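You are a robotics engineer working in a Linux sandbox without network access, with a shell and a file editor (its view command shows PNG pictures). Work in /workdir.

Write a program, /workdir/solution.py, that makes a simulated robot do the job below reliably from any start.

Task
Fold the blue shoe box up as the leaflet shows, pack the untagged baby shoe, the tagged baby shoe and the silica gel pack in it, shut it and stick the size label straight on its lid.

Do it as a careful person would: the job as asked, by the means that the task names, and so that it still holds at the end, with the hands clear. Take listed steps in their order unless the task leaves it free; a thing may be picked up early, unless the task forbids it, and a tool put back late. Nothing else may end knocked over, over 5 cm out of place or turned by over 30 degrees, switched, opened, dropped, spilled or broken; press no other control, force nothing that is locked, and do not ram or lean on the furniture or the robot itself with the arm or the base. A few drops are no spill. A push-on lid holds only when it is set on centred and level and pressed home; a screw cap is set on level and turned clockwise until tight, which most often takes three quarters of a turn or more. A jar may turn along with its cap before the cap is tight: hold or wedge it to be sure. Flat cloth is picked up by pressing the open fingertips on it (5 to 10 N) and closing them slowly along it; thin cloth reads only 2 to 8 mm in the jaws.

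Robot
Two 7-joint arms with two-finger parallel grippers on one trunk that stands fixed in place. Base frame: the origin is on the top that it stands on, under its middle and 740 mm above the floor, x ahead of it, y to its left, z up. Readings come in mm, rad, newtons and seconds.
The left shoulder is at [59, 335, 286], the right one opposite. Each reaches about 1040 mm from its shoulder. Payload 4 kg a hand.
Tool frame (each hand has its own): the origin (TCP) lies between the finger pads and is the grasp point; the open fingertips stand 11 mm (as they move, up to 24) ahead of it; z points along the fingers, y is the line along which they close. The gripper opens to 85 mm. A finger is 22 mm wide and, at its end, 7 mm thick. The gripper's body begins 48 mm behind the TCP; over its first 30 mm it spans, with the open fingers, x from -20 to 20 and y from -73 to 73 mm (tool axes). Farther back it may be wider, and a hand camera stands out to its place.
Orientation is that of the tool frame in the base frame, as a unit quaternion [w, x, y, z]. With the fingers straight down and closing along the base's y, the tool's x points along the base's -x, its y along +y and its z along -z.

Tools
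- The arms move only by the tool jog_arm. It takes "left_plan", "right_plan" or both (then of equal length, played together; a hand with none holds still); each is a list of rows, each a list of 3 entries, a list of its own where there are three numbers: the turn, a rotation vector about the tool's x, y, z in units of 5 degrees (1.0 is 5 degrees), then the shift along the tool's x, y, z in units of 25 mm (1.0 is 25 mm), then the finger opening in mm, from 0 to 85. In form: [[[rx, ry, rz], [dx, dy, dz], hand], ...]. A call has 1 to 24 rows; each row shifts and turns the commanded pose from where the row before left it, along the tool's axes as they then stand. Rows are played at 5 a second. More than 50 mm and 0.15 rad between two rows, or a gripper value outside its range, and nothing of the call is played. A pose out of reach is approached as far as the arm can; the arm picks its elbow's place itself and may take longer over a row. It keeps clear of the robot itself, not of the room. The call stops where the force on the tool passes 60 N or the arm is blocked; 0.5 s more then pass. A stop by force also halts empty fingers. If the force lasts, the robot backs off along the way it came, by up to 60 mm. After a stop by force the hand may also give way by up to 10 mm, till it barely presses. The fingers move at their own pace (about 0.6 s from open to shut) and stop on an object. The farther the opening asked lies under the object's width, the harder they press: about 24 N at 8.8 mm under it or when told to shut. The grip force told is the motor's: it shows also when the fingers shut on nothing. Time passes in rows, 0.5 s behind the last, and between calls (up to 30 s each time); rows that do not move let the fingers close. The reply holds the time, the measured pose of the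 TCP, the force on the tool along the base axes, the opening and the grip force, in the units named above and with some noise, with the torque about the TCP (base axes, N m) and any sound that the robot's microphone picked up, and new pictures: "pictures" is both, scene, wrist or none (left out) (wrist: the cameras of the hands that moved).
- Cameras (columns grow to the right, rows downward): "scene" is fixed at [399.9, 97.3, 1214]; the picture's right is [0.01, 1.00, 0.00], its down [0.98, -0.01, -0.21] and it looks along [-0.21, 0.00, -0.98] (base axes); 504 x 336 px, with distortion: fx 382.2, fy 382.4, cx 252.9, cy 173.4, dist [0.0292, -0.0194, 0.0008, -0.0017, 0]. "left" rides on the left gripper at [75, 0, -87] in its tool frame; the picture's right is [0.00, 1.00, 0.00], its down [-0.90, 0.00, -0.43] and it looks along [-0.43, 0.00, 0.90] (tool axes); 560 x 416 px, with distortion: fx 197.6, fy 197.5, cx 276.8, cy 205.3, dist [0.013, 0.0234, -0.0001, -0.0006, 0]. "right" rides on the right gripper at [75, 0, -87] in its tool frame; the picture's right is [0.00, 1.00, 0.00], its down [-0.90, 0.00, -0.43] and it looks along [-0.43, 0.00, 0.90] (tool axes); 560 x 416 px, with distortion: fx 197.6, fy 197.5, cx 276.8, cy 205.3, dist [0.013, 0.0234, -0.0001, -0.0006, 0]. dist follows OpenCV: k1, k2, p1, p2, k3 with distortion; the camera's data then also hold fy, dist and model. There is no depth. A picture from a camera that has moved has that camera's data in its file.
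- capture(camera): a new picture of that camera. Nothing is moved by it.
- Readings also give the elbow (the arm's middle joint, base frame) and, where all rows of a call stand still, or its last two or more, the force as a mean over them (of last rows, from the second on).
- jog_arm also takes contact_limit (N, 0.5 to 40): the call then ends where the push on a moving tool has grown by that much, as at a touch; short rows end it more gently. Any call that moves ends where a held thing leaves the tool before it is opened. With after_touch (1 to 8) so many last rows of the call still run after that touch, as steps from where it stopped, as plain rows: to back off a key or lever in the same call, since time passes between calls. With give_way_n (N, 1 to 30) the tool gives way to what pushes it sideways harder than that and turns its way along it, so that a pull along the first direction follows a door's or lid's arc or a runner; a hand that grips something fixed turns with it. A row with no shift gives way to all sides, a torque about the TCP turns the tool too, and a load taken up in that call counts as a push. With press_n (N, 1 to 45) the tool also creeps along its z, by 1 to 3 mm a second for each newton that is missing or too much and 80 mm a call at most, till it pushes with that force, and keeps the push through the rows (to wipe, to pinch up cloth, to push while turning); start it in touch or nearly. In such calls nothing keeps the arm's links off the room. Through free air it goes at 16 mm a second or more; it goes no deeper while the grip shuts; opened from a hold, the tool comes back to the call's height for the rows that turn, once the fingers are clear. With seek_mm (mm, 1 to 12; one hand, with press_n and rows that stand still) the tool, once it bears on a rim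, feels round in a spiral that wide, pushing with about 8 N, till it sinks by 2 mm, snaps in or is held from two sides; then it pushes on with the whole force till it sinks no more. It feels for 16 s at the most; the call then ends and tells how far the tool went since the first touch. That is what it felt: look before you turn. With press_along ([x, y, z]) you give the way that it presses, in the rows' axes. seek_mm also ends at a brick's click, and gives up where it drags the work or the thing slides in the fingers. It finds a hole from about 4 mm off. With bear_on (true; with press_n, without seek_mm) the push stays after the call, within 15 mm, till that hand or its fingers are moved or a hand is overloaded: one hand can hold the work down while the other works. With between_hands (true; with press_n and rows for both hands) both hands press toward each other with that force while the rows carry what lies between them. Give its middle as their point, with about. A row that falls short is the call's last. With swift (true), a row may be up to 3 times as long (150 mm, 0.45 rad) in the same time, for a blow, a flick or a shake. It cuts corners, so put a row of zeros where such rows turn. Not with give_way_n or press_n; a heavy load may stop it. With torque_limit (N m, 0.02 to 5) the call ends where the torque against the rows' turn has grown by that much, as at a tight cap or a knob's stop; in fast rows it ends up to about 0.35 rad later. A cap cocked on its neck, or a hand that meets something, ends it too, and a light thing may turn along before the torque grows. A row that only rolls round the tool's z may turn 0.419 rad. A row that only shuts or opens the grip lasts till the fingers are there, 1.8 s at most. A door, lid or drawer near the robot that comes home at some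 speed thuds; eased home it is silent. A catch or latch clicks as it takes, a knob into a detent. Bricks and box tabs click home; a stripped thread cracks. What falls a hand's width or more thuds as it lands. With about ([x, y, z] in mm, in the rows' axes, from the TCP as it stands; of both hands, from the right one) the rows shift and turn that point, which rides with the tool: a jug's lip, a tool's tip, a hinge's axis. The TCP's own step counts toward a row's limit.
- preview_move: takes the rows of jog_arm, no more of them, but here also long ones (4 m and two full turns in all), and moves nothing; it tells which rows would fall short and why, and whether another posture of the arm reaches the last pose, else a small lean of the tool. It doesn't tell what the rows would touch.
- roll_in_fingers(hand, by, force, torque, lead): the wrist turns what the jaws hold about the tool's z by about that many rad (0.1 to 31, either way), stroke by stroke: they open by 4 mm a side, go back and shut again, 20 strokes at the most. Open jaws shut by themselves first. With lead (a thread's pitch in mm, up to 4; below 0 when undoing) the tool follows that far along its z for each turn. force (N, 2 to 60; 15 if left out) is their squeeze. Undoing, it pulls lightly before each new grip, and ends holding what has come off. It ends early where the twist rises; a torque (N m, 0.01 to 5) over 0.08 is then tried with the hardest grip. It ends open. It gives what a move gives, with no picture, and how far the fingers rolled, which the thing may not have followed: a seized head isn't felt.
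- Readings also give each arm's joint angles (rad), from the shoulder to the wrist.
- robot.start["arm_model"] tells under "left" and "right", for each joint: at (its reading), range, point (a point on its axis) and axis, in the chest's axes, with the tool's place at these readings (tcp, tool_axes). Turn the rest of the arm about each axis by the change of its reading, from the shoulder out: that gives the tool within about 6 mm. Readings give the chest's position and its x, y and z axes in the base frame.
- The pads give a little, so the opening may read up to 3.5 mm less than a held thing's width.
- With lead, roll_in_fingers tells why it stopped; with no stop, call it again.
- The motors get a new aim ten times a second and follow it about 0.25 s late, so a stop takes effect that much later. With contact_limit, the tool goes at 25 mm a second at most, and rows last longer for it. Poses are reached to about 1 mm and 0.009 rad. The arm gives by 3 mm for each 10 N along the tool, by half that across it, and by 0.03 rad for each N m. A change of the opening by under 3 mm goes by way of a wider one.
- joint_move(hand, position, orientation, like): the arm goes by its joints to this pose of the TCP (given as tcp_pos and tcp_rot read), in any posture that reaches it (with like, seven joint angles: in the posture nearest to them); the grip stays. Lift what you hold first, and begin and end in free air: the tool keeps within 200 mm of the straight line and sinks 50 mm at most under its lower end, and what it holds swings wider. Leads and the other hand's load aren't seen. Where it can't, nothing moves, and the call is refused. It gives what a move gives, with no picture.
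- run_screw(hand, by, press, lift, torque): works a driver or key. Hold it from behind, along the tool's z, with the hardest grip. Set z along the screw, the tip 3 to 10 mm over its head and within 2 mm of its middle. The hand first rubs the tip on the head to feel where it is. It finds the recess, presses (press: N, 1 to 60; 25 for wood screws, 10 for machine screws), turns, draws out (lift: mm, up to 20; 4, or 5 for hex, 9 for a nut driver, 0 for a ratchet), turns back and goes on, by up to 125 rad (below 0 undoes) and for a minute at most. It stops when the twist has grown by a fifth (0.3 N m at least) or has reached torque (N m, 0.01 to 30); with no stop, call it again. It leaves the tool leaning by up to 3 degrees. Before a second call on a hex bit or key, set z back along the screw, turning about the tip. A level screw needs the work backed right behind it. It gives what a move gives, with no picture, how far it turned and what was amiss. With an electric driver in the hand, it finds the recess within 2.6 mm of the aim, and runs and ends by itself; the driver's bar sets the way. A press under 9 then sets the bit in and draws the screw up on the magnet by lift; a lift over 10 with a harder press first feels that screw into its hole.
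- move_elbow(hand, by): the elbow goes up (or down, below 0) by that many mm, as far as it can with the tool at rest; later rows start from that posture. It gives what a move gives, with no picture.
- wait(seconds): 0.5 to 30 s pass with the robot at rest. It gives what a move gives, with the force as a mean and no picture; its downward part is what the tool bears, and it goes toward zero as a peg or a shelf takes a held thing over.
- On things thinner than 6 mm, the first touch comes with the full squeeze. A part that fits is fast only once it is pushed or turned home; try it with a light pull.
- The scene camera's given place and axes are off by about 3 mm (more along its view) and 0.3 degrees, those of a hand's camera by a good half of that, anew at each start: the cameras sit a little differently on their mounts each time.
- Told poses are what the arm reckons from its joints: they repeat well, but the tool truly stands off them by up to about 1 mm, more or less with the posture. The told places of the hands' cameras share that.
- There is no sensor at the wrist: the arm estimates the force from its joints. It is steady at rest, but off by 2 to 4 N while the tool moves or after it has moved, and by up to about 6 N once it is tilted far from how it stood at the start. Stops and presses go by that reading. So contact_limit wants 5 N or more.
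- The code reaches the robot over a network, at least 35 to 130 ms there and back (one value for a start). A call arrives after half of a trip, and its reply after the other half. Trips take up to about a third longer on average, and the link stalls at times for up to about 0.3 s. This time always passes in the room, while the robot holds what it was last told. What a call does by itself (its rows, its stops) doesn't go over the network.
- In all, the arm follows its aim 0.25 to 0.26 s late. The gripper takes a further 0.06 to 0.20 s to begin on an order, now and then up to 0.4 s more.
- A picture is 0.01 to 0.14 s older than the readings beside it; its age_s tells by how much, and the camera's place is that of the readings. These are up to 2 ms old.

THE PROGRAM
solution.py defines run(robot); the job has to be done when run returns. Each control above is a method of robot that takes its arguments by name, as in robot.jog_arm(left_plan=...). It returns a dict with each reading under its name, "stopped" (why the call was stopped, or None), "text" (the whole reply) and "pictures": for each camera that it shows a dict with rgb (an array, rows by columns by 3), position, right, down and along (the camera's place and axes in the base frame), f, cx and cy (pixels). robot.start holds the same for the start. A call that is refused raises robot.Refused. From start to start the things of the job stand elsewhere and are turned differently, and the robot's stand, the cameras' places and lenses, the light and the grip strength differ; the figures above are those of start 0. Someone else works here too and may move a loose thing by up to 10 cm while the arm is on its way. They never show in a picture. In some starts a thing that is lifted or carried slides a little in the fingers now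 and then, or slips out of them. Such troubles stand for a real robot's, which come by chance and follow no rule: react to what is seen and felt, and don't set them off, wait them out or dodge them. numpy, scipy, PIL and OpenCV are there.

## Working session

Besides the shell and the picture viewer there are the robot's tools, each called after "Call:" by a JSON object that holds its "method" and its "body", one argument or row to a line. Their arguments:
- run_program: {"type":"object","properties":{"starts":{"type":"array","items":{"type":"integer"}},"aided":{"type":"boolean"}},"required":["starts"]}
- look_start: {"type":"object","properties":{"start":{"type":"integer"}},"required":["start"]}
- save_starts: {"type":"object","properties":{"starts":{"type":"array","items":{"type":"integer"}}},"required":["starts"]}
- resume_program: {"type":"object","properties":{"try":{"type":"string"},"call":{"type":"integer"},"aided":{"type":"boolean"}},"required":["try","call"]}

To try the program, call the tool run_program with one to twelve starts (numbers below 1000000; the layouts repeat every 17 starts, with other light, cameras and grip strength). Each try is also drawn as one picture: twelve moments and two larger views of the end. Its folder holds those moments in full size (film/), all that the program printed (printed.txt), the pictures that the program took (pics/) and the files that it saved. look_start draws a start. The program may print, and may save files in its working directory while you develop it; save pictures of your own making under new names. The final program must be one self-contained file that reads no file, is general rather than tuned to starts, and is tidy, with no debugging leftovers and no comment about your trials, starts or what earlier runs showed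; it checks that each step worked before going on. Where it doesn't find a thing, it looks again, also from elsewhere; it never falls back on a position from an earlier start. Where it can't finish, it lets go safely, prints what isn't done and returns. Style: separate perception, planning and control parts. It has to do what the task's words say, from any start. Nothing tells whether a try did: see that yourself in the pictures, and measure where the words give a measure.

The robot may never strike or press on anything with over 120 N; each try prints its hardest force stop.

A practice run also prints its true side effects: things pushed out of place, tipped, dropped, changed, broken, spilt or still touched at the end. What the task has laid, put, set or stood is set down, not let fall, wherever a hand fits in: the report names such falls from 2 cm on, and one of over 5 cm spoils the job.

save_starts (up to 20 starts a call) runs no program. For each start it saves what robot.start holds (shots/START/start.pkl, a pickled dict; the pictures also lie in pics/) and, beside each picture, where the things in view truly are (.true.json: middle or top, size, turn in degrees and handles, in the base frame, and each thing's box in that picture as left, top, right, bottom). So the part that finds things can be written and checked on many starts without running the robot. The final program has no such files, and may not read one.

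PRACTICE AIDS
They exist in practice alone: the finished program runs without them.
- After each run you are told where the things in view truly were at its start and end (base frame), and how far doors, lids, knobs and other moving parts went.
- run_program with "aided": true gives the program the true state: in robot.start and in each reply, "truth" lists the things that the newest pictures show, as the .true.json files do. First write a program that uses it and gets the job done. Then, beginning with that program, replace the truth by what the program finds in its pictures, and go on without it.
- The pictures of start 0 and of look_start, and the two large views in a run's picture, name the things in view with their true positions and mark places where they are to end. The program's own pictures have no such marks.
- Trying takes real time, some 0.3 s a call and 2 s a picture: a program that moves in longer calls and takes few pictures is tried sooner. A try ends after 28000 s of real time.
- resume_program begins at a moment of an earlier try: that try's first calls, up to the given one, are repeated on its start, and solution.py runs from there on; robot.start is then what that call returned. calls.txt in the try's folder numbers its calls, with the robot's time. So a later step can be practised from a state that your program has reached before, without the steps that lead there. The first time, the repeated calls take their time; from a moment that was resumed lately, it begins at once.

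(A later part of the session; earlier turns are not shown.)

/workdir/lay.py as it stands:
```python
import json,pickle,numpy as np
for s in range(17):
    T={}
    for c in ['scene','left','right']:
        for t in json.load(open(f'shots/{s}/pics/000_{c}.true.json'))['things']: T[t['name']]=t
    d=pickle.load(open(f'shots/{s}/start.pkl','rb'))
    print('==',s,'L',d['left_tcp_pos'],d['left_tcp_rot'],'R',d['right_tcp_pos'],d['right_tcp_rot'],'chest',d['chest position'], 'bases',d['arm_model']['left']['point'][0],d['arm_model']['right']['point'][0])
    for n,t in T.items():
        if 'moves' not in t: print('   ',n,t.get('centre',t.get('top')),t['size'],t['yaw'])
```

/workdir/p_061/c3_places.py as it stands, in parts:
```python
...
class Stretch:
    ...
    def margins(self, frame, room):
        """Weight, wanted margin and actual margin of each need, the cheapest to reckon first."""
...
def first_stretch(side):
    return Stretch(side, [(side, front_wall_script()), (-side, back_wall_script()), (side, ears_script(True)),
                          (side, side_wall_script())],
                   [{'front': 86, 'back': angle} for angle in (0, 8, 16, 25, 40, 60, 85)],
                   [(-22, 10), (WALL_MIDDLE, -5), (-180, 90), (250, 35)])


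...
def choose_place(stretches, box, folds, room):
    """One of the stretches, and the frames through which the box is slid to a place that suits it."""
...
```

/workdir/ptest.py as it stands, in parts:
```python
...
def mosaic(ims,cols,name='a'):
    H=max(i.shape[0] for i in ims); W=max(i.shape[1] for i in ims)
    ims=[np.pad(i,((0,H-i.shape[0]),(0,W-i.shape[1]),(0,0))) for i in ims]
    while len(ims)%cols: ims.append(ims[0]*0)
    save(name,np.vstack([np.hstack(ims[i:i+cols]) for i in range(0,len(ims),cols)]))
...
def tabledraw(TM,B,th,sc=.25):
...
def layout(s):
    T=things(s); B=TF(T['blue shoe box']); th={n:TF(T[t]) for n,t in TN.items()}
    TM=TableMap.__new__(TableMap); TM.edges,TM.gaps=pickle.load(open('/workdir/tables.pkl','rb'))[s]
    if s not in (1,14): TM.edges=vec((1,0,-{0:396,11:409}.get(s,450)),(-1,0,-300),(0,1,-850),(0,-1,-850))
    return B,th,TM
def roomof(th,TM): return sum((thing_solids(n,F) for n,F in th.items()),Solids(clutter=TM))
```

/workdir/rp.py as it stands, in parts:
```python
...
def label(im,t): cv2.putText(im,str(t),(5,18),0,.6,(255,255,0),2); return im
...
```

```bash
cd /workdir; cat p/c4_handling.py
```

```text
# ======================================================================================
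# Planning: looking, packing and labelling
# ======================================================================================

# x, y, z and camera azimuth of the left hand; the right hand's places are their mirror images
LOOKOUTS = ((300, 330, 420, 0), (330, 560, 330, 40), (520, 330, 350, 130), (120, 650, 330, -60), (420, 170, 330, 100))
PARKED = LOOKOUTS[1]


def lookout(hand, place):
    x, y, z, camera = place
    return on_hand(hand, tcp_at((x, y, z), down(camera), 85))


def on_hand(hand, way):
    """The left hand's waypoint, mirrored for the right hand."""
    return way if hand == 'left' else way._replace(p=way.p * (1, -1, 1), R=way.R * np.outer((1, -1, 1), (1, -1, 1)))


def viewpoint(point, distance, solids, now, rolls):
    """One of the hands in `now`, and a waypoint from which its camera sees the point at this distance."""
    choices = []
    for hand, camera, (azimuth, tilt) in itertools.product(
            now, range(0, 360, 45), [(0, 0), *itertools.product(range(0, 360, 45), (15, 30))]):
        way = tips_at(point, lean(azimuth, tilt) @ down(camera), 85).drawn_back(distance)
        effort = norm(way.p - now[hand].p) / 42 + abs(arm_posture(hand, way.p, way.R)[2] - rolls[hand]) / 8
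        choices.append((tilt + effort + awkwardness(hand, [way], solids, 30), hand, way))
    return min(choices, key=lambda choice: choice[0])[1:]


class Grasp(NamedTuple):
    """How a hand takes a thing (its own frame) and where it puts it down (the box's frame)."""
    cost: float
    hand: str
    open: Way
    shut: Way
    loose: Way
    slot: Frame

    def above(self):
        return self.open.drawn_back(110)

    def near(self):
        return self.open.drawn_back(50)

    def over_slot(self, height, **pace):
        """The shut hand in the box's frame, with the thing this high over the table."""
        return self.slot.way(self.shut.shifted((0, 0, height), **pace))

    def leave(self, level):
        loose = self.slot.way(self.loose.shifted((0, 0, level)))
        return [loose._replace(rows=3), loose.drawn_back(45, step=15), loose.drawn_back(45).shifted((0, 0, 80))]


def grasp_choices(name, toes, row):
    """Effort, waypoints (open, shut, loose) and slot of each grasp, for shoes whose toes point to side `toes`.

    A shoe is pinched by that side of its collar which will face the middle of the box, and lies in
    the front or the back row (-1, +1). The gel pack lies ahead of the toes.
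    """
    for tilt in (0, 15, -15, 30, -30):
        if name == GEL:
            for camera, turn in itertools.product(range(0, 360, 90), (0, 180)):
                R, width = lean(camera, tilt) @ down(camera), 40 if camera % 180 else 30
                slot = Frame(toes * (69 if width == 40 else 72), -2, turn - camera)
                if tilt * cos(turn) * toes <= 0:
                    yield (abs(tilt) + 8 * (width == 30),
                           [tips_at((0, 0, 9 + 6 * sin(abs(tilt))), R, width + play) for play in (22, -6, 8)], slot)
        else:
            for camera in (FRONT, BACK):
                z = 36 if tilt else 32
                point, R = (16 * toes * row, -29.5 - (52 - z) * sin(tilt) / cos(tilt), z), lean(BACK, tilt) @ down(camera)
                yield abs(tilt), [tips_at(point, R, width) for width in (22, 0, 18)], Frame(-21 * toes, 27.2 * row, -90 * toes)


def choose_grasp(name, frame, toes, row, box, around):
    """The handiest grasp of a thing that stands at `frame` amid the solids `around`."""
    walls, choices = box_solids(box, OPEN_BOX) + STAND, []
    for hand, (effort, ways, slot) in itertools.product(HANDS, grasp_choices(name, toes, row)):
        grasp = Grasp(effort, hand, *ways, slot)
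        at_thing = [frame.way(way) for way in (grasp.above(), grasp.near(), grasp.open, grasp.shut)]
        at_box = [box.way(way) for way in (grasp.over_slot(105), *grasp.leave(4))]
        choices.append(grasp._replace(cost=effort + awkwardness(hand, at_thing, around) + awkwardness(hand, at_box, walls, 0)))
    return min(choices, key=lambda grasp: grasp.cost)


def choose_packing(things, box, around):
    """The side that the toes point to, and each thing's row."""
    def cost(choice):
        return sum(choose_grasp(name, things[name], choice[0], row, box, around(name)).cost for name, row in choice[1].items())

    return min(((toes, {UNTAGGED: row, TAGGED: -row, GEL: 0}) for toes in (1, -1) for row in (1, -1)), key=cost)


def load_spheres(name, shut):
    """Spheres round a thing that is held by the waypoint `shut`, in the tool's frame."""
    middles, radius = (vec((0, 0, 12)), 24) if name == GEL else (vec(*((0, y, 30) for y in (-40, 0, 40))), 31)
    return (middles - shut.p) @ shut.R, np.full(len(middles), radius)


def carry(hand, start, roll, goal, box, solids, other_arm, load):
    """Rows that carry a thing low to the box, round its standing lid if need be."""
    choices = [route(hand, start, roll, goal, solids, other_arm, load)]
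    for side in (1, -1):
        gate = goal._replace(p=box.place((250 * side, -15, goal.p[2])))
        cost, path = route(hand, start, roll, gate, solids, other_arm, load)
        choices.append((cost + 6 + short(10, reach_margin(hand, gate.p, gate.R)), path + straight(gate, goal.paced(35))))
    return min(choices, key=lambda choice: choice[0])[1]


def choose_backstop(box, folds, side, room):
    """Waypoints (box's frame) that set one hand's shut fingers behind the back wall while this side's hand shuts the lid."""
    hand, walls, script = hand_on(box, -side), box_solids(box, folds), lid_script()
    closer = arm_solids(other(hand), box.way(on_side(side, script.work['take'][-1])))
    choices = []
    for camera, azimuth, tilt in itertools.product(range(0, 360, 20), (135, 150, 165, 180), (35, 45, 55)):
        R = lean(azimuth, tilt) @ down(camera)
        stop = tips_at((-20, 73.5 + 11 * abs(R[1, 0]) + 7 * abs(R[1, 1]), 56), R, 0, step=10)
        ways = [on_side(side, way) for way in (stop.shifted((0, 20, 0)).drawn_back(50), stop.shifted((0, 15, 0)), stop)]
        placed = [box.way(way) for way in ways]
        arm = arm_cloud(hand, placed)
        choices.append((short(40, arm_margin(hand, *stacked(placed))) + short(45, (room + STAND).clearance(*arm))
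                        + 4 * short(0, walls.clearance(*arm)) + 1.5 * short(55, closer.clearance(*arm))
                        + abs(wrap(camera - IN)) / 20, ways))
    return min(choices, key=lambda choice: choice[0])[1]


LID_TOP = 76
LABEL_GRIP = 13                             # the label is held this far inside its free edge
LABEL_OVERHANG = 23                         # this much of it stands out over the feeder
FREE_LENGTH = LABEL_SIZE[1] - LABEL_GRIP


class LabelHold(NamedTuple):
    """A hand that pinches the label's free edge, leaning away from it. Waypoints are in the label's frame."""
    hand: str
    camera: int
    tilt: int

    def lower_finger(self, out, z, width=0, **pace):
        """The lower fingertip this far outside the label's free edge."""
        R = lean(FRONT, self.tilt) @ down(self.camera)
        return tips_at((0, -LABEL_SIZE[1] / 2 - out, z), R, width, -1 if R[2, 1] > 0 else 1, **pace)

    def above(self):
        return self.lower_finger(45, 135, 32)

    def take(self):
        """The lower finger comes up under the free edge and bends it up until it lies on the pad."""
        slope = 90 - self.tilt

        def under(angle, width, rows=2):
            return self.lower_finger(LABEL_OVERHANG * (cos(angle) - 1) - LABEL_GRIP * cos(slope),
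                                     LABEL_HEIGHT + LABEL_OVERHANG * sin(angle) - LABEL_GRIP * sin(slope), width, rows=rows)

        low = under(-14, 32)
        return [low.shifted((0, -32, 0)), low.paced(8), under(0, 32), under(slope / 3, 26), under(slope * 2 / 3, 18),
                under(slope - 5, 10), under(slope - 5, 0, rows=4)]

    def peeled(self, z):
        return self.lower_finger(-LABEL_GRIP - 4 - min(12, (z - 92) * 0.6), z, step=4)

    def over_lid(self, height=82):
        return self.lower_finger(-LABEL_GRIP - 12, LID_TOP + height)

    def lay(self):
        """The label is swung down about its far edge."""
        return [self.lower_finger(FREE_LENGTH * cos(angle) - LABEL_SIZE[1], LID_TOP + FREE_LENGTH * sin(angle), step=4)
                for angle in (*range(100 - self.tilt, 12, -10), 9)]

    def leave(self):
        return [self.lay()[-1].opened(6), *(self.lower_finger(out, LID_TOP + 9, 6, step=2) for out in (-3, 8, 20)),
                self.lower_finger(60, LID_TOP + 60, 8, step=15)]

    def load(self):
        """Spheres round the held label, in the tool's frame."""
        middles = vec(*itertools.product((-34, 0, 34), (0,), fingertip(0) + vec(5, 35, 65)))
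        return middles, np.full(len(middles), 24)


def choose_label_hold(label, box, around, taken=None):
    """How the label is taken off the feeder (unless it has been), how it is held over the lid, and its place there."""
    choices = []
    for hand, camera in [taken[:2]] if taken else itertools.product(HANDS, (0, 180)):
        def best(holds, ways):
            return min(((effort + awkwardness(hand, [frame.way(way) for way in ways(hold)], around), hold, frame)
                        for effort, hold, frame in holds), key=lambda choice: choice[0])

        taking = best([(45 - tilt, LabelHold(hand, camera, tilt), label) for tilt in (45, 35, 25)],
                      lambda hold: (hold.above(), *hold.take(), hold.peeled(150)))
        laying = best([((55 - tilt) / 2 + turn / 12, LabelHold(hand, camera, tilt), box.frame(Frame(20, 0, turn)))
                       for tilt in (55, 45, 35) for turn in (0, 180)],
                      lambda hold: (hold.over_lid(), *hold.lay(), hold.leave()[-1]))
        choices.append((taking[0] + laying[0], taking[1], laying[1], box.inverse().frame(laying[2])))
    return min(choices, key=lambda choice: choice[0])[1:]


class Dabbing(NamedTuple):
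    """The other hand's shut fingers pin the label's far half down and then press it on all over."""
    R: np.ndarray

    def over(self, x, y, height, **pace):
        return tips_at((x, y, LID_TOP + tip_corner(self.R) + height), self.R, 0, **pace)

    def above(self):
        return self.over(0, 45, 20).drawn_back(150)

    def pin(self):
        return [self.over(0, 25, 17), self.over(0, 25, -4, step=6)]

    def dabs(self):
        spots = [(x, y) for row, y in enumerate((36, 12, -12, -36)) for x in (39, 13, -13, -39)[::(-1) ** row]]
        return [self.over(0, 25, 8, step=6), *(way for spot in spots for way in (
            self.over(*spot, 8), self.over(*spot, -4, step=6), self.over(*spot, -4), self.over(*spot, 8, step=6))), self.above()]


def choose_dabbing(hold, frame, around):
    hand = other(hold.hand)
    solids = sum((arm_solids(hold.hand, frame.way(way)) for way in (hold.over_lid(), *hold.lay()[::2])), around)
    choices = []
    for camera, (azimuth, tilt) in itertools.product(range(0, 360, 30), [(0, 0), *itertools.product(range(0, 360, 30), (12, 25))]):
        dabbing = Dabbing(lean(azimuth, tilt) @ down(camera))
        ways = [frame.way(way) for way in (dabbing.above(), dabbing.over(0, 25, 40))]
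        cost = 3 * short(45, solids.clearance(*arm_cloud(hand, ways))) + short(25, arm_margin(
            hand, *stacked(ways + [frame.way(dabbing.over(x, y, 0)) for x in (-39, 39) for y in (-36, 36)])))
        choices.append((cost + tilt / 3 + abs(wrap(camera - BACK)) / 20, dabbing))
    return min(choices, key=lambda choice: choice[0])[1]
```

```bash
cd /workdir; cat p/c2_scripts.py
```

```text
# ======================================================================================
# Planning: the moves that fold the box
#
# All are given in the box's frame, for a working hand on its +u side and a holding hand that comes
# from the other side; `on_side` mirrors them.
# ======================================================================================

OUT, IN = 0, 180                            # azimuths on the working hand's side
UPRIGHT = down(FRONT)
WALL_MIDDLE = 104.5                         # u of a finished side wall


def on_side(side, way):
    return way if side > 0 else way._replace(p=way.p * (-1, 1, 1), R=way.R * np.outer((-1, 1, 1), (1, -1, 1)))


class Script(NamedTuple):
    """Named runs of waypoints for the two hands, and the edge that the working hand lifts first."""
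    work: dict
    hold: dict = {}
    edge: object = None

    def ways(self):
        """All waypoints of the working hand and of the holding hand."""
        return sum(self.work.values(), self.edge.ways() if self.edge else []), sum(self.hold.values(), [])


class Crease:
    """Places measured outward from a crease; the jaws close across it.

    A flat panel is lifted by pushing the outer finger against its free edge and swinging it up by
    friction. It springs back part of the way, which leaves room for the finger to run under it.
    """

    def __init__(self, point, azimuth, length, camera):
        self.point, self.azimuth, self.length, self.R = vec(*point, 0), azimuth, length, down(camera)
        self.out = spin(azimuth)[:, 0]
        self.outer = 1 if self.R[:, 1] @ self.out > 0 else -1

    def finger(self, out, z, tilt, width=55, which=1, **pace):
        """The tip of the outer finger (which = 1) or the inner one (-1) at this place."""
        return tips_at(self.point + self.out * out + (0, 0, z), lean(self.azimuth, tilt) @ self.R, width,
                       which * self.outer, **pace)

    def jaws(self, out, z, width, tilt=0, **pace):
        return tcp_at(self.point + self.out * out + (0, 0, z), lean(self.azimuth, tilt) @ self.R, width, **pace)

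    def above(self):
        return self.finger(self.length + 9, 120, 6)

    def at_edge(self, out, z, level, **pace):
        """The deeper the outer finger reaches, the more the hand leans, so that the inner one clears the card."""
        return self.finger(out, z, 5 - 1.5 * level, **pace)

    def beside(self, level=0):
        return [self.at_edge(self.length + 9, 15, level), self.at_edge(self.length + 9, level, level, step=6)]

    def against(self, out, level):
        return self.at_edge(out, level, level, step=5)

    def arc(self, edge, squeeze, level=0):
        """Swing up the edge that was felt at `edge`, pressed in by `squeeze`."""
        angles = (1.5, 3.5, 6, 10, 15, 21, 28, 35, 42, 50, 58)[:11 if self.length > 76 else 10]
        radii = self.length - np.interp(angles, [0, 12, 40, 70], [squeeze, squeeze + 1.5, squeeze + 1.5, 5])
        ways = [self.at_edge(edge - self.length + radius * cos(angle), radius * sin(angle) + level + 0.7, level)
                for angle, radius in zip(angles, radii)]
        off, angle = self.length + 16, angles[-1] - 5
        return ways + [self.finger(off * cos(angle), off * sin(angle), 10), self.finger(self.length + 9, 45, 20)]

    def ramp(self):
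        """Run the outer finger under the lifted panel and stand it up between the jaws."""
        scale = self.length / 75
        return [self.finger(self.length + 1, 6, 20, step=20), self.finger(self.length - 11, 7, 20),
                self.finger(43.5 * scale, 25 * scale, 20, step=12), self.finger(23.5 * scale, 38 * scale, 15, step=15),
                self.finger(9.5, 42 * scale, 5)]

    def ways(self):
        return [self.above()] + self.beside() + self.arc(self.length, 5)


def tip_corner(R):
    """How far the lowest corner of the shut fingertips lies under their middle."""
    return 11 * abs(R[2, 0]) + 7 * abs(R[2, 1])


def pressing(point, R, depth=3):
    """Shut fingertips that come down on the flat card, and leave it again."""
    over, near = tips_at((*point, 110), R, 0), tips_at((*point, 14), R, 0)
    return {'start': [over], 'press': [near, tips_at((*point, -depth), R, 0, step=6)],
            'leave': [near.paced(8), over]}


def wall_grip(z, width, v=-5, **pace):
    return tcp_at((min(WALL_MIDDLE, 109.8 - width / 2), v, z), UPRIGHT, width, **pace)


def front_wall_script():
    """The wall is folded far over and held there, so that it springs back to about upright."""
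    wall = Crease((80, -66.5), FRONT, 75, OUT)

    def over(angle):
        return wall.finger(60 * cos(angle) + 1.5 * sin(angle), 1.5 + 60 * sin(angle) - 1.5 * cos(angle), 0)

    return Script({'fold': [wall.finger(83, 45, 20), *wall.ramp(), wall.finger(-10, 58, 0, step=15),
                            *map(over, (110, 120, 130, 136, 142, 148, 154))],
                   'leave': [*map(over, (140, 125, 110, 95)), wall.jaws(0, 64, 40, rows=2), wall.jaws(0, 125, 40)]},
                  pressing((-22, 20), lean(IN, 15) @ lean(BACK, 6) @ UPRIGHT, depth=5),
                  Crease((45, -66.5), FRONT, 75, OUT))


def back_wall_script():
    """The wall is raised by its ear, which the hand then keeps to hold the box."""
    ear = Crease((105, 97), OUT, 63, BACK)

    def held(wall, fold, rise=0):
        turn = lean(FRONT, wall) @ lean(OUT, 90 - fold)
        return tips_at(vec(105, 66.5, 1.5 + rise) + turn @ (0, 6.5, 36), turn @ lean(BACK, 50) @ down(BACK), 0)

    loose = held(88, 55, 3).opened(24)
    return Script({'pinch': [*ear.ramp(), ear.jaws(0, 56, 20, rows=2), held(0, 90).opened(20, 1), held(0, 90).opened(0)],
                   'raise': [*(held(wall, 90) for wall in (3, 7, 12, 18, 25, 33, 41, 48)),
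                             *map(held, (55, 62, 68, 74, 79, 85, 90), (85, 78, 71, 64, 58, 55, 55))],
                   'bear': [held(90, 55, -9).paced(4)],
                   'leave': [held(88, 55, 3).paced(4), *(held(88, fold, 3) for fold in (75, 100, 80, 60)),
                             loose, loose.drawn_back(110), tips_at((200, -20, 130), lean(OUT, 15) @ UPRIGHT, 0)]},
                  pressing((-50, 28), lean(FRONT, 15) @ UPRIGHT), ear)


def ears_script(back_ear_out, low=16):
    """Both ears of a side are pushed far in, so that they stay across the end of the floor."""
    def tips(u, v, z, out, forward, **pace):
        return tips_at((u, v, z), lean(FRONT, forward) @ lean(OUT, out) @ UPRIGHT, 0, **pace)

    def behind_ear(angle, z=low, radius=42, gap=15):
        return tips(105 + radius * cos(angle) + gap * sin(angle), -67.5 + radius * sin(angle) - gap * cos(angle), z,
                    25, -8 * max(0, angle - 60) / 90)

    def astride(u, v, width, z=46, **pace):
        """The jaws astride the front wall, the outer finger at (u, v)."""
        return Crease((u, 0), FRONT, 0, OUT).finger(-v, z, 0, width, **pace)

    if back_ear_out:
        behind = [(200, 0, 110, 30, 0), (195, 45, 40, 47, 0), (195, 92, 24, 47, 0), (158, 90, 22, 47, 0),
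                  (157, 70, 22, 47, 0), (155, 50, 22, 47, 0), (148, 32, 22, 45, 8), (132, 20, 24, 35, 14),
                  (112, 16, 28, 25, 18), (90, 20, 32, 20, 22)]
    else:
        behind = [(190, 5, 110, 15, 20), (170, 38, 26, 15, 20), (150, 30, 24, 15, 20), (132, 20, 24, 15, 20),
                  (112, 16, 28, 15, 20), (90, 20, 32, 15, 22)]
    return Script({
        'start': [tips(*behind[0])],
        'back': [*(tips(*place) for place in behind[1:]), tips(74, 32, 36, 15, 24), tips(66, 44, 38, 15, 25),
                 tips(65, 47, 38, 15, 25, rows=5), tips(80, 15, 45, 15, 22), tips(90, 0, 95, 15, 15),
                 tips(170, -70, 120, 20, 0), behind_ear(-40, 110, 50, 30)],
        'front': [behind_ear(-40, 110, 50, 30), behind_ear(-40, low, 50, 30),
                  *map(behind_ear, (*range(-30, 121, 15), 105, 90, 75, 60)), behind_ear(60, 100, gap=28),
                  astride(165, -84, 58, 110)],
        'squeeze': [astride(165, -84, 58), astride(108, -84, 58, step=12), astride(106, -68.5, 45, rows=2),
                    astride(72, -68.5, 45, step=12), astride(72, -68.5, 30), astride(72, -68.5, 16, rows=4)],
        'leave': [astride(72, -68.5, 30), astride(72, -68.5, 45, rows=2), astride(104, -68.5, 45, step=12),
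                  astride(130, -78, 54, step=12), astride(134, -78, 54, 120)]})


def side_wall_script():
    """The side panel is raised by its inner wall, which is then rolled in over the ears and squeezed flat."""
    inner, middle = Crease((186.5, -5), OUT, 79, FRONT), Crease((0, -5), OUT, 0, FRONT)

    def carried(angle, width=0, **pace):
        tilt, grip = 10 * (angle - 20) / 68, 56 - 3 * (angle - 20) / 68
        return middle.jaws(108 + 81.8 * cos(angle + 1) - grip * sin(tilt), 1.5 + 81.8 * sin(angle + 1) + grip * cos(tilt),
                           width, -tilt, **pace)

    def pushing(u, z, tilt, width, **pace):
        return middle.finger(u, z, tilt, width, which=-1, **pace)

    return Script({
        'pinch': [inner.finger(80, 6, 20, step=20), inner.finger(67, 7, 20), inner.finger(45, 30, 20, step=12),
                  inner.finger(22, 52, 15, step=15), inner.finger(3, 62, 5), carried(20, 20, rows=2), carried(20, rows=3)],
        'raise': [*map(carried, (28, 36, 45, 54, 63, 72, 80, 86, 89, 89, 89))],
        'let go': [carried(89, 40, rows=2), inner.jaws(-60, 135, 60), inner.jaws(-30, 130, 60), inner.jaws(0, 120, 60),
                   inner.jaws(10, 175, 60), inner.jaws(70, 170, 0, 15)],
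        'tip in': [pushing(235, 95, 15, 0), pushing(175, 95, 15, 0, step=20), pushing(135, 105, 15, 0, step=15),
                   pushing(105, 110, 12, 0, step=15), pushing(84, 104, 8, 0, step=12), pushing(70, 92, 0, 0, step=12),
                   pushing(66, 82, -8, 0, rows=3)],
        'straddle': [*(pushing(66, 82, -8, width) for width in range(6, 73, 6)), pushing(66, 80, 0, 72),
                     pushing(66, 78, 8, 72)],
        'roll': [pushing(*place) for place in ((66, 78, 12, 62), (66, 77, 12, 53), (66, 76, 12, 45), (66, 72, 10, 44),
                                               (66, 66, 8, 44), (67, 60, 6, 43))],
        'flatten': [pushing(*place) for place in ((69, 54, 4, 41), (72, 48, 2, 38), (76, 43, 0, 34), (80, 39, 0, 30),
                                                  (85, 36, 0, 25), (90, 34, 0, 20), (95, 33, 0, 15))]},
        edge=Crease((186.5, 20), OUT, 79, FRONT))


def latch_press(width, depth):
    """With the jaws set to this width, press the wall's top down with the palm."""
    return [wall_grip(36, 13.5, rows=2), wall_grip(36, width, rows=3), wall_grip(depth, width, step=8),
            wall_grip(depth, width)]


LID_CREASE = vec(0, 66.5 + 75.5 * cos(85), 1.5 + 75.5 * sin(85))     # with the back wall at 85 degrees
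LID_OPEN = -5                               # the open lid's usual lean toward the front, from the vertical


def flap_script(slant=LID_OPEN):
    """The lid's flap is pinched at its corner and folded far over."""
    def held(fold, width=0, **pace):
        turn = lean(FRONT, slant + fold)
        corner = LID_CREASE + lean(FRONT, slant) @ (0, 0, 129) + turn @ (60, 0, 36)
        return tips_at(corner, turn @ lean(OUT, 45) @ down(OUT), 0, **pace)._replace(width=width)

    def wall(z, width, **pace):
        return tips_at((-WALL_MIDDLE, -2 - (z - 54) * 0.47, z), lean(FRONT, 25) @ UPRIGHT, width, **pace)

    return Script({'start': [held(0, 50).drawn_back(90)], 'pinch': [held(0, 50, step=20), held(0, rows=3)],
                   'fold': [*map(held, (*range(8, 105, 8), *[108] * 6))],
                   'leave': [*map(held, (96, 84, 72, 60)), held(58, 30, rows=3), held(58, 30).drawn_back(80)]},
                  {'start': [wall(120, 23)], 'pinch': [wall(54, 23, step=20), wall(54, 0, rows=3)],
                   'leave': [wall(54, 23, rows=3), wall(120, 23)]})


def wing_script(slant=LID_OPEN):
    """A wing is folded in and carries the lid forward until it dips inside the side wall."""
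    def held(lid, fold, width=0, **pace):
        tip = lean(FRONT, lid)
        turn = tip @ spin(-fold)
        return tips_at(LID_CREASE + tip @ (97, 0, 0) + turn @ (54, 0, 72), turn @ lean(OUT, 22) @ down(OUT), 0,
                       **pace)._replace(width=width)

    loose = held(40, 92, 20, rows=3)
    aside = loose.drawn_back(55).shifted((70, 0, 30))
    return Script({'start': [held(slant, 0, 40).drawn_back(70)],
                   'pinch': [held(slant, 0, 40, step=20), held(slant, 0, rows=4)],
                   'fold': [held(slant, fold) for fold in (*range(7, 92, 7), 97, 97)],
                   'lower': [held(lid, np.interp(lid, [30, 42], [96, 92])) for lid in (*np.arange(slant + 8, 27, 7), 30, 35, 40)],
                   'leave': [loose, loose.drawn_back(45), aside._replace(R=lean(FRONT, 40) @ spin(-92) @ lean(OUT, 5) @ down(OUT))]})


def lid_script():
    """One finger on the lid and one on the flap fold the flap under; the lid is lowered so and pushed shut."""
    def astride(lid, fold, width=None, tilt=None, **pace):
        crease = Crease((20, 0), BACK, 0, OUT)
        _, v, z = LID_CREASE + lean(FRONT, lid) @ (0, 1.5, 129 - 47)
        return crease.finger(v, z, 90 - lid - fold / 2 if tilt is None else -tilt,
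                             94 * cos(fold / 2) + 3 * sin(fold / 2) if width is None else width, **pace)

    def on_lid(z, **pace):
        return tips_at((0, -45, z), UPRIGHT, 85, **pace)

    return Script({'start': [tips_at((170, -40, 290), lean(FRONT, 10) @ down(-20), 85), astride(41, 57, 85).drawn_back(70)],
                   'take': [astride(41, 57, 85).drawn_back(1, step=15)],
                   'fold': [*(astride(42, fold) for fold in (62, 68, 75, 82, 90)),
                            *(astride(44, fold) for fold in (98, 106, 113, 120, 125, 125))],
                   'lower': [astride(lid, 125) for lid in (48, 52, 56, 59, 62, 64)],
                   'tuck': [astride(lid, 0, width, tilt, rows=rows) for lid, width, tilt, rows in (
                       (66, 49, 30, 1), (67.5, 52, 25, 2), (68.5, 56, 20, 1), (69, 62, 17, 2), (70, 74, 16, 1), (71, 85, 16, 3))],
                   'again': [astride(lid, 0, 85, tilt) for lid, tilt in ((64, 10), (56, 0), (48, -10), (44, -15))],
                   'push': [astride(lid, 0, 85, 16) for lid in (74, 77, 80, 84, 88, 90, 92, 92)],
                   'leave': [astride(90, 0, 85, 16).drawn_back(60), on_lid(140)],
                   'press': [on_lid(84), on_lid(72, step=4), on_lid(72, rows=8), on_lid(100, step=10), on_lid(160)]})
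```

```bash
cd /workdir; cat p/a_geometry.py; cat rp.py | head -80
```

```text
"""Fold the shoe box, pack two baby shoes and a silica gel pack in it, shut it and label it.

Parts: geometry and models, perception, planning, control, and the job itself.
Lengths are in mm, angles in degrees, forces in N.

The box's frame has its origin in the middle of the floor panel; u runs along the box, v toward the
lid. A side of the box is +1 or -1, the sign of u.
"""
import copy
import itertools
import math
import re
from contextlib import suppress
from typing import NamedTuple

import cv2
import numpy as np
from scipy import ndimage
from scipy.spatial import ConvexHull
from scipy.spatial.transform import Rotation

# ======================================================================================
# Geometry and models
# ======================================================================================

HANDS = ('left', 'right')
SHOULDER = {'left': np.array([59., 335., 286.]), 'right': np.array([59., -335., 286.])}
UPPER_ARM, FOREARM, WRIST_TO_TCP = 420.8, 314.4, 309.5
STAND_RODS = [(np.array(one, float), np.array(two, float), radius) for one, two, radius in (
    ((60, 330, 0), (60, 330, 300), 48), ((60, -330, 0), (60, -330, 300), 48),
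    ((0, 0, 0), (0, 0, 40), 50), ((0, 0, 100), (-125, 0, 600), 25))]
FRONT, BACK = -90, 90                      # azimuths in the box's frame


class Trouble(Exception):
    """A step did not work."""


class OutOfReach(Trouble):
    """An arm fell well short of a pose."""

    def __init__(self, hand):
        super().__init__(f'a pose was out of reach of the {hand} hand')
        self.hand = hand


class Blocked(Trouble):
    """A move was stopped by force."""


class Slipped(Trouble):
    """A carried thing has left the fingers."""


def vec(*values):
    return np.array(values, float)


def sin(angle):
    return math.sin(math.radians(angle))


def cos(angle):
    return math.cos(math.radians(angle))


def wrap(angle):
    return (angle + 180) % 360 - 180


def norm(vectors):
    return np.linalg.norm(vectors, axis=-1)


def other(hand):
    return 'left' if hand == 'right' else 'right'


def outward(side):
    """The azimuth that points away from the box on this side."""
    return 90 - 90 * side


def spin(angle):
    return np.array([[cos(angle), -sin(angle), 0], [sin(angle), cos(angle), 0], [0, 0, 1]])


def lean(azimuth, angle):
    """The turn that tips the top of an upright thing toward the azimuth."""
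    tip_over = np.array([[cos(angle), 0, sin(angle)], [0, 1, 0], [-sin(angle), 0, cos(angle)]])
    return spin(azimuth) @ tip_over @ spin(-azimuth)


def down(camera):
    """The tool's orientation with the fingers straight down and its camera toward this azimuth."""
    return spin(camera + 180) @ np.diag([-1., 1., -1.])


def fingertip(width):
    """How far the fingertips stand ahead of the TCP at this opening."""
    return 11.2 + 0.963 * (math.sqrt(56.7 ** 2 - (width / 2 - 5.5) ** 2) - 43)


class Way(NamedTuple):
    """A waypoint: pose of the TCP and opening, reached in at least `rows` rows of at most `step` mm."""
    p: np.ndarray
    R: np.ndarray
    width: float
    step: float = 45
    rows: int = 1

    def opened(self, width, rows=3):
        return Way(self.p, self.R, width, self.step, rows)

    def drawn_back(self, distance, step=45):
        return Way(self.p - self.R[:, 2] * distance, self.R, self.width, step)

    def shifted(self, shift, step=45):
        return Way(self.p + np.asarray(shift, float), self.R, self.width, step)

    def turned(self, turn, about):
        return Way(about + turn @ (self.p - about), turn @ self.R, self.width)

    def apart(self, way):
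        """The distance between two poses; a turn counts by how far it moves a point 100 mm from its axis."""
        return norm(self.p - way.p) + 100 * Rotation.from_matrix(self.R.T @ way.R).magnitude()

    def paced(self, step):
        return self._replace(step=step)


def stacked(ways):
    return np.array([way.p for way in ways]), np.array([way.R for way in ways])


def tcp_at(point, R, width, **pace):
    return Way(vec(*point), R, width, **pace)


def tips_at(point, R, width, finger=0, **pace):
    """Put the point between the fingertips, or on the pad of one finger (+1, -1: the tool's y)."""
    return Way(vec(*point) - R @ vec(0, finger * width / 2, fingertip(width)), R, width, **pace)


class Frame(NamedTuple):
    """Where a thing stands on the table."""
    x: float
    y: float
    yaw: float

    @property
    def origin(self):
        return vec(self.x, self.y, 0)

    def place(self, points):
        return np.asarray(points, float) @ spin(self.yaw).T + self.origin

    def local(self, points):
        return (np.asarray(points, float) - self.origin) @ spin(self.yaw)

    def way(self, way):
        return way._replace(p=self.place(way.p), R=spin(self.yaw) @ way.R)

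    def frame(self, inner):
        return Frame(*self.place(inner.origin)[:2], wrap(self.yaw + inner.yaw))

    def inverse(self):
        return Frame(*self.local(np.zeros(3))[:2], -self.yaw)

    def toward(self, goal, share):
        return Frame(self.x + (goal.x - self.x) * share, self.y + (goal.y - self.y) * share,
                     self.yaw + wrap(goal.yaw - self.yaw) * share)

    def distance(self, goal):
        """About how far the ends of the box move between the two."""
        return math.hypot(goal.x - self.x, goal.y - self.y) + 2.5 * abs(wrap(goal.yaw - self.yaw))


BASE = Frame(0, 0, 0)


def _box_panels():
    """name: (parent, a point on its crease, direction away from the crease, outline when flat)."""
    def band(near, far, half):
        return [(half, near), (half, far), (-half, far), (-half, near)]

    panels = {
        'floor': (None, None, None, band(-66.5, 66.5, 108)),
        'front': ('floor', (0, -66.5), FRONT, band(-66.5, -141.5, 105)),
        'back': ('floor', (0, 66.5), BACK, band(66.5, 142, 105)),
        'lid': ('back', (0, 142), BACK, band(142, 271, 97)),
        'flap': ('lid', (0, 271), BACK, band(271, 340.3, 93)),
    }
    ear = [(105, 69), (168, 69), (168, 123), (143, 137.5), (105, 139.5)]
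    for side in (1, -1):
        for name, parent, crease, outline in (
                ('front ear', 'front', 105, [(u, -v) for u, v in ear]),
                ('back ear', 'back', 105, ear),
                ('wing', 'lid', 97, [(97, 143), (130, 156), (146, 173), (164, 199), (164, 242), (97, 266)]),
                ('outer', 'floor', 108, [(108, -68), (183, -68), (183, 68), (108, 68)]),
                ('top', ('outer', side), 183, [(183, -65), (190, -65), (190, 65), (183, 65)]),
                ('inner', ('top', side), 190, [(190, -63.5), (264, -61), (264, 61), (190, 63.5)])):
            panels[name, side] = (parent, (crease * side, 0), outward(side), [(u * side, v) for u, v in outline])
    return panels


PANELS = _box_panels()
CARD = 3.


def panel_poses(folds):
    """Turn and shift of each panel from its flat place, for these crease angles."""
    poses = {'floor': (np.eye(3), np.zeros(3))}
    for name, (parent, crease, azimuth, _) in PANELS.items():
        if parent is not None:
            turn, crease = lean(azimuth, -folds.get(name, 0)), vec(*crease, CARD / 2)
            R, shift = poses[parent]
            poses[name] = (R @ turn, R @ (crease - turn @ crease) + shift)
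    return poses


def panel_outlines(folds, level=CARD / 2):
    """The outline of each panel in the box's frame, at this level within the card."""
    return {name: np.array([(u, v, level) for u, v in PANELS[name][3]]) @ R.T + shift
            for name, (R, shift) in panel_poses(folds).items()}


def side_folded(side):
    return {(name, side): 90 for name in ('front ear', 'back ear', 'outer', 'top', 'inner')}


WALLS_UP = {'front': 86, 'back': 85}
OPEN_BOX = {'front': 88, 'back': 85, **side_folded(1), **side_folded(-1)}
SHUT_BOX = {**OPEN_BOX, 'front': 89, 'back': 88, 'lid': 93, 'flap': 87, ('wing', 1): 89, ('wing', -1): 89}

UNTAGGED, TAGGED, GEL, LABEL = 'untagged shoe', 'tagged shoe', 'silica gel pack', 'size label'
SHOE_SIZE, GEL_SIZE, FEEDER_SIZE = (54, 135, 62), (40, 30, 25), (120, 118, 75)
LABEL_SIZE, LABEL_HEIGHT = (102, 92), 75
FEEDER_BEHIND = 37                          # the feeder's middle lies this far behind the label's


def thing_blocks(name):
    """Middle and size of the blocks that a thing fills, in its own frame."""
    if name == LABEL:
        return [((0, FEEDER_BEHIND, FEEDER_SIZE[2] / 2), FEEDER_SIZE), ((0, 0, LABEL_HEIGHT), (*LABEL_SIZE, 4))]
    size = GEL_SIZE if name == GEL else SHOE_SIZE
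    return [((0, 0, size[2] / 2), size)]


def hand_spheres(width):
    """Middles (tool frame) and radii of spheres that cover a hand and its wrist."""
    half, tip = width / 2, fingertip(width)
    spheres = [(0, 0, -72, 28), (0, 0, -112, 42), (0, 0, -155, 47), (0, 0, -205, 47), (0, 0, -255, 47),
               (0, 0, -WRIST_TO_TCP, 55), (82, 0, -97, 27), (-40, 0, -102, 24)]
    for s in (1, -1):
        spheres += [(0, s * (half + 3), tip - 10, 11), (0, s * (half + 5), tip - 28, 12),
                    (0, s * (half + 16), tip - 48, 17), (0, s * (44 + half / 4), -62, 20), (58, s * 22, -155, 29)]
    spheres = np.array(spheres, float)
    return spheres[:, :3], spheres[:, 3]


def hand_cloud(ways):
    """The spheres of a hand at all these waypoints."""
    middles, radii = [], []
    for way in ways:
        middle, radius = hand_spheres(way.width)
        middles.append(middle @ way.R.T + way.p)
        radii.append(radius)
    return np.vstack(middles), np.concatenate(radii)


def wrist_and_forearm(hand, p, R):
    """The wrist as seen from the shoulder, and the way the forearm points with the elbow up. Works on stacks of poses."""
    wrist = p - WRIST_TO_TCP * R[..., 2] - SHOULDER[hand]
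    distance = norm(wrist)[..., None]
    along = wrist / distance
    cone = np.arccos(np.clip((FOREARM ** 2 + distance ** 2 - UPPER_ARM ** 2) / (2 * FOREARM * distance), -1, 1))
    up = vec(0, 0, 1) - along * along[..., 2:]
    return wrist, along * np.cos(cone) - up / norm(up)[..., None] * np.sin(cone)


def arm_cloud(hand, ways):
    """The spheres of a hand and its forearm at all these waypoints."""
    (middles, radii), (wrist, forearm) = hand_cloud(ways), wrist_and_forearm(hand, *stacked(ways))
    more = np.vstack([SHOULDER[hand] + wrist - forearm * back for back in (75, 150, 225, 300)])
    return np.vstack([middles, more]), np.append(radii, np.full(len(more), 48))


def arm_posture(hand, p, R):
    """Wrist distance from the shoulder, least bend of the wrist, and roll of the last joint.

    The roll is 0 where the camera faces the way the forearm points.
    """
    wrist, forearm = wrist_and_forearm(hand, p, R)
    distance = norm(wrist)
    to_hand, to_forearm = (np.arccos(np.clip((wrist * axis).sum(-1) / distance, -1, 1)) for axis in (R[..., 2], forearm))
    roll = np.arctan2((forearm * R[..., 1]).sum(-1), (forearm * R[..., 0]).sum(-1))
    return distance, np.degrees(to_hand - to_forearm), np.degrees(roll)


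def reach_margin(hand, p, R):
    """Roughly how many mm the poses lie inside what the arm reaches."""
    distance, bend, _ = arm_posture(hand, p, R)
    return np.minimum(np.minimum(distance - 255, 712 - distance), 4 * (110 - bend))


def straight(start, goal):
    """Waypoints, one to a row, on the straight way between two."""
    turn = Rotation.from_matrix(start.R.T @ goal.R).as_rotvec()
    rows = max(goal.rows, math.ceil(norm(goal.p - start.p) / goal.step), math.ceil(norm(turn) / 0.14))
    return [Way(start.p + (goal.p - start.p) * share, start.R @ Rotation.from_rotvec(turn * share).as_matrix(),
                goal.width) for share in np.arange(1, rows + 1) / rows]


def in_rows(start, ways):
    rows = []
    for way in ways:
        rows += straight(rows[-1] if rows else start, way)
    return rows

from ptest import *
import zlib,functools
exec(open('/workdir/p/d2_cell.py').read())
@functools.lru_cache(8)
def looks(run): return pickle.loads(zlib.decompress(open(f'/workdir/runs/{run}/looks.z','rb').read()))
def getview(run,i,final=False):
    L=looks(run); d=L[i]; files=sorted(glob.glob(f'/workdir/runs/{run}/pics/*.png'),key=lambda f:int(os.path.basename(f).split('_')[0])); n0=sum('/000_' in f for f in files)
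    f=f"/workdir/runs/{run}/pics/000_{d['camera']}.png" if d['index']==0 else files[n0+d['index']-1]
    assert f.endswith(d['camera']+'.png'),(f,d['camera'])
    c=tools.load(f); e=[x for x in L if x['camera']==d['camera']][-1] if final else d
    v=View(d['camera'],c,e['cast'],dict(e['mounts']),[p*1. for p in d['cover']]); v.d=d
    v.rgb=cv2.undistort(c['rgb'],np.array([[c['f'],0,c['cx']],[0,c['fy'],c['cy']],[0,0,1]]),c['dist']); return v
def cls(v,c):
    w=copy.copy(v); w.rgb=np.uint8(np.clip(v.colour[c]*100+128+40*np.sign(v.colour[c]),0,255))[...,None].repeat(3,2); return w
def err(F,T,per=360): return vec(*T.local(F.origin)[:2],(F.yaw-T.yaw+per/2)%per-per/2).round(1)
def label(im,t): cv2.putText(im,str(t),(5,18),0,.6,(255,255,0),2); return im
def show(run,ids,cols=3,z=1,cover=False): mosaic([label(draw(getview(run,i),z=z,cover=cover),i) for i in ids],cols)
```

```bash
cd /workdir; nproc; cat ptest.py | head -40; sed -n '/^def layout/,$p' rp.py ptest.py | head -60; sed -n '/^class TableMap/,$p' p/b2_things.py
```

```text
2
import sys,time,json,glob,os; sys.path.insert(0,'/workdir')
import tools; from tools import save
import numpy as np
np.set_printoptions(precision=2,suppress=True,linewidth=200)
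src=''.join(open('/workdir/p/'+f).read() for f in sorted(os.listdir('/workdir/p')) if f[0] in 'abc')
exec(src)
from mock import things
def handway(c,w):
    # tool pose from camera data
    Rc=np.array([c['right'],c['down'],c['along']]).T; Tc=np.array([[0,1,0],[-.9026,0,-.4305],[-.4305,0,.9026]]).T
    R=Rc@Tc.T; return Way(c['position']-R@vec(75,0,-87),R,w)
BASES=[capsule(vec(60,s*330,0),vec(60,s*330,330),50) for s in (1,-1)]+[capsule(vec(0,0,0),vec(0,0,100),45),capsule(vec(0,0,100),vec(-125,0,600),25),brick((-100,62),(-25,25),(90,108))]
def views(files,widths,mounts=None,casts=None):
    mounts={} if mounts is None else mounts; casts={} if casts is None else casts; out=[]
    for f,w in zip(files,widths):
        c=tools.load(f); n=f[:-4].split('_')[-1]
        v=View(n,c,casts.get(n,0),mounts,BASES+(hand_shape(handway(c,w)) if n!='scene' else [])); v.file=f
        v.rgb=cv2.undistort(c['rgb'],np.array([[c['f'],0,c['cx']],[0,c['fy'],c['cy']],[0,0,1]]),c['dist']); out.append(v)
    E=Eyes(None); E.balance(out[:7]); [setattr(v,'colour',v.classes(E.casts.get(v.camera,0))) for v in out]
    return out
def survey(s):
    f=sorted(glob.glob(f'/workdir/runs/055_start{s}/pics/*.png')); return views(f,[85]*7+[50]*4),json.load(open(f'/workdir/runs/055_start{s}/truth.json'))
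TF=lambda t:Frame(*t['centre'][:2],t['yaw'])
def draw(v,parts=(),z=2,cover=True,crop=None):
    im=v.rgb.copy()
    if cover: im[~v.open]=im[~v.open]*.5+(0,90,0)
    im=cv2.resize(im,None,fx=z,fy=z,interpolation=cv2.INTER_CUBIC)
    for col,pieces in parts:
        a,b,sh,n,e,f=v.outline(pieces,col,3); C=np.vstack(pieces); m=v.project(C[a]*(1-sh)+C[b]*sh)
        for p,q,k in zip(m,e,f):
            cv2.circle(im,tuple(np.int32((p+.5)*z*8-4)),6,(0,255,0) if k and norm(p-q)<1.6 else (255,0,0),-1,shift=3)
    if crop is not None:
        c=v.project(vec(*crop[:3])); im=cv2.getRectSubPix(im,(crop[3],crop[3]),tuple(map(float,np.clip((c+.5)*z,0,5000))))
    return im
def mosaic(ims,cols,name='a'):
    H=max(i.shape[0] for i in ims); W=max(i.shape[1] for i in ims)
    ims=[np.pad(i,((0,H-i.shape[0]),(0,W-i.shape[1]),(0,0))) for i in ims]
    while len(ims)%cols: ims.append(ims[0]*0)
    save(name,np.vstack([np.hstack(ims[i:i+cols]) for i in range(0,len(ims),cols)]))
import pickle
def layout(s):
    T=things(s); B=TF(T['blue shoe box']); th={n:TF(T[t]) for n,t in TN.items()}
    TM=TableMap.__new__(TableMap); TM.edges,TM.gaps=pickle.load(open('/workdir/tables.pkl','rb'))[s]
    if s not in (1,14): TM.edges=vec((1,0,-{0:396,11:409}.get(s,450)),(-1,0,-300),(0,1,-850),(0,-1,-850))
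    return B,th,TM
def roomof(th,TM): return sum((thing_solids(n,F) for n,F in th.items()),Solids(clutter=TM))
class TableMap:
    """Where the table top is, and what stands on it besides the known things."""
    LAYERS = ((0, 40), (40, 90), (90, 150), (150, 210), (210, 285))

    def __init__(self, views, known):
        seen, card = from_above(views, 'card', 0)
        blank = card > 0.5 * seen
        views = [view.without(known) for view in views]
        seen, wood = from_above(views, 'wood', 0)
        bare = ndimage.binary_opening(wood > 0.5 * seen, np.ones((5, 5)))
        labels, _ = ndimage.label(ndimage.binary_dilation(bare | blank, iterations=10))
        sizes = np.bincount(labels[bare], minlength=1)
        i, j = np.nonzero(bare & (sizes[np.minimum(labels, len(sizes) - 1)] > 0.2 * sizes.max()))
        if len(i) < 100:
            raise Trouble('the table was not seen')
        self.edges = ConvexHull(np.column_stack([GRID_X[i], GRID_Y[j]])).equations
        cells = np.stack(np.broadcast_arrays(GRID_X[:, None], GRID_Y), -1)
        solid = (seen > 0) & (self.inside(cells) > 15)
        self.gaps = []
        for low, _ in self.LAYERS:
            solid = ndimage.binary_opening(solid & (from_above(views, 'wood', low)[1] == 0), np.ones((7, 7)))
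            self.gaps.append(ndimage.distance_transform_edt(~solid) * CELL if solid.any() else np.full(solid.shape, 1e3))

    def inside(self, points):
        """How far the points lie inside the table's edge."""
        return -(points[..., :2] @ self.edges[:, :2].T + self.edges[:, 2]).max(-1)

    def to_clutter(self, points):
        i, j = (np.clip(np.round((points[:, axis] - grid[0]) / CELL), 0, len(grid) - 1).astype(int)
                for axis, grid in enumerate((GRID_X, GRID_Y)))
        return np.min([np.hypot(gap[i, j], np.maximum(0, points[:, 2] - high))
                       for gap, (_, high) in zip(self.gaps, self.LAYERS)], 0)
```

```bash
cd /workdir; grep -n "tabledraw" -A22 rp.py ptest.py lay.py | grep -v "^--" | head -40; cat > /tmp/l1.py <<'E'
import sys; sys.path.insert(0,"/workdir")
from rp import *
ims=[]
for s in (1,5,10,14):
    B,th,TM=layout(s); room=roomof(th,TM); t=time.time()
    fr=[(B,{},(255,255,255))]
    try:
        st,path=choose_place([first_stretch(k) for k in (1,-1)],B,{},room); g=path[-1] if path else B
        print(s,B,g,st.side,[round(m[2]) for m in st.margins(g,room)],time.time()-t); fr.append((g,{},(0,255,0)))
    except Trouble as e: print(s,e,time.time()-t)
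    print({k:np.round(v) for k,v in th.items()})
    ims.append(label(tabledraw(TM,fr,th,0.45),s))
mosaic(ims,2)
E
python3 /tmp/l1.py
```

```text
ptest.py:55:def tabledraw(TM,B,th,sc=.25):
ptest.py-56-    cells=np.stack(np.broadcast_arrays(GRID_X[:,None],GRID_Y),-1); im=np.zeros(cells.shape[:2]+(3,),np.uint8); im[TM.inside(cells)>0]=(120,90,60)
ptest.py-57-    for k,g in enumerate(TM.gaps): im[g==0]=(130+30*k,130+30*k,255-40*k)
ptest.py-58-    im=cv2.resize(im,None,fx=CELL*sc,fy=CELL*sc,interpolation=cv2.INTER_NEAREST)
ptest.py-59-    P=lambda p:np.int32(np.c_[(p[:,1]-GRID_Y[0])*sc,(p[:,0]-GRID_X[0])*sc])
ptest.py-60-    for Bi,fo,c in B:
ptest.py-61-        for p in box_model(fo).placed(Bi)[0][1]: cv2.polylines(im,[cv2.convexHull(P(p))],True,c)
ptest.py-62-    for n,F in th.items():
ptest.py-63-        for m,R,h in thing_solids(n,F).blocks: cv2.polylines(im,[cv2.convexHull(P(brick(*zip(-h,h))@R.T+m))],True,(255,160,0))
ptest.py-64-    for p in [(60,330),(60,-330),(0,0)]: cv2.circle(im,tuple(P(vec(p))[0]),int(48*sc),(0,255,0),1)
ptest.py-65-    return im
ptest.py-66-def layout(s):
ptest.py-67-    T=things(s); B=TF(T['blue shoe box']); th={n:TF(T[t]) for n,t in TN.items()}
ptest.py-68-    TM=TableMap.__new__(TableMap); TM.edges,TM.gaps=pickle.load(open('/workdir/tables.pkl','rb'))[s]
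ptest.py-69-    if s not in (1,14): TM.edges=vec((1,0,-{0:396,11:409}.get(s,450)),(-1,0,-300),(0,1,-850),(0,-1,-850))
ptest.py-70-    return B,th,TM
ptest.py-71-def roomof(th,TM): return sum((thing_solids(n,F) for n,F in th.items()),Solids(clutter=TM))
1 Frame(x=480.0, y=-92.0, yaw=144.0) Frame(x=445.0, y=-125.0, yaw=130.0) -1 [182, 19, 20, 11, -20] 7.0519983768463135
{'untagged shoe': array([ 803., -417.,  -26.]), 'tagged shoe': array([ 653., -372.,  136.]), 'silica gel pack': array([ 444., -440., -110.]), 'size label': array([184., -48., 110.])}
5 Frame(x=313.0, y=265.0, yaw=101.0) Frame(x=370.0, y=225.0, yaw=100.0) 1 [86, 34, -13, -6, 23] 4.814646482467651
{'untagged shoe': array([  97., -198.,   58.]), 'tagged shoe': array([204., -29., 141.]), 'silica gel pack': array([101., -33., -21.]), 'size label': array([108., 531.,  83.])}
10 Frame(x=258.0, y=-279.0, yaw=71.0) Frame(x=385.0, y=-125.0, yaw=110.0) -1 [12, 30, 90, -8, -15] 8.94322395324707
{'untagged shoe': array([  18., -518.,  124.]), 'tagged shoe': array([ 225., -663.,   25.]), 'silica gel pack': array([ 392., -486.,  136.]), 'size label': array([167.,  49., 102.])}
14 there is no place where both arms can work on the box 5.168659210205078
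{'untagged shoe': array([ 86., 656.,  72.]), 'tagged shoe': array([ 166.,  528., -116.]), 'silica gel pack': array([  33.,  569., -177.]), 'size label': array([ 206.,  -90., -126.])}
```

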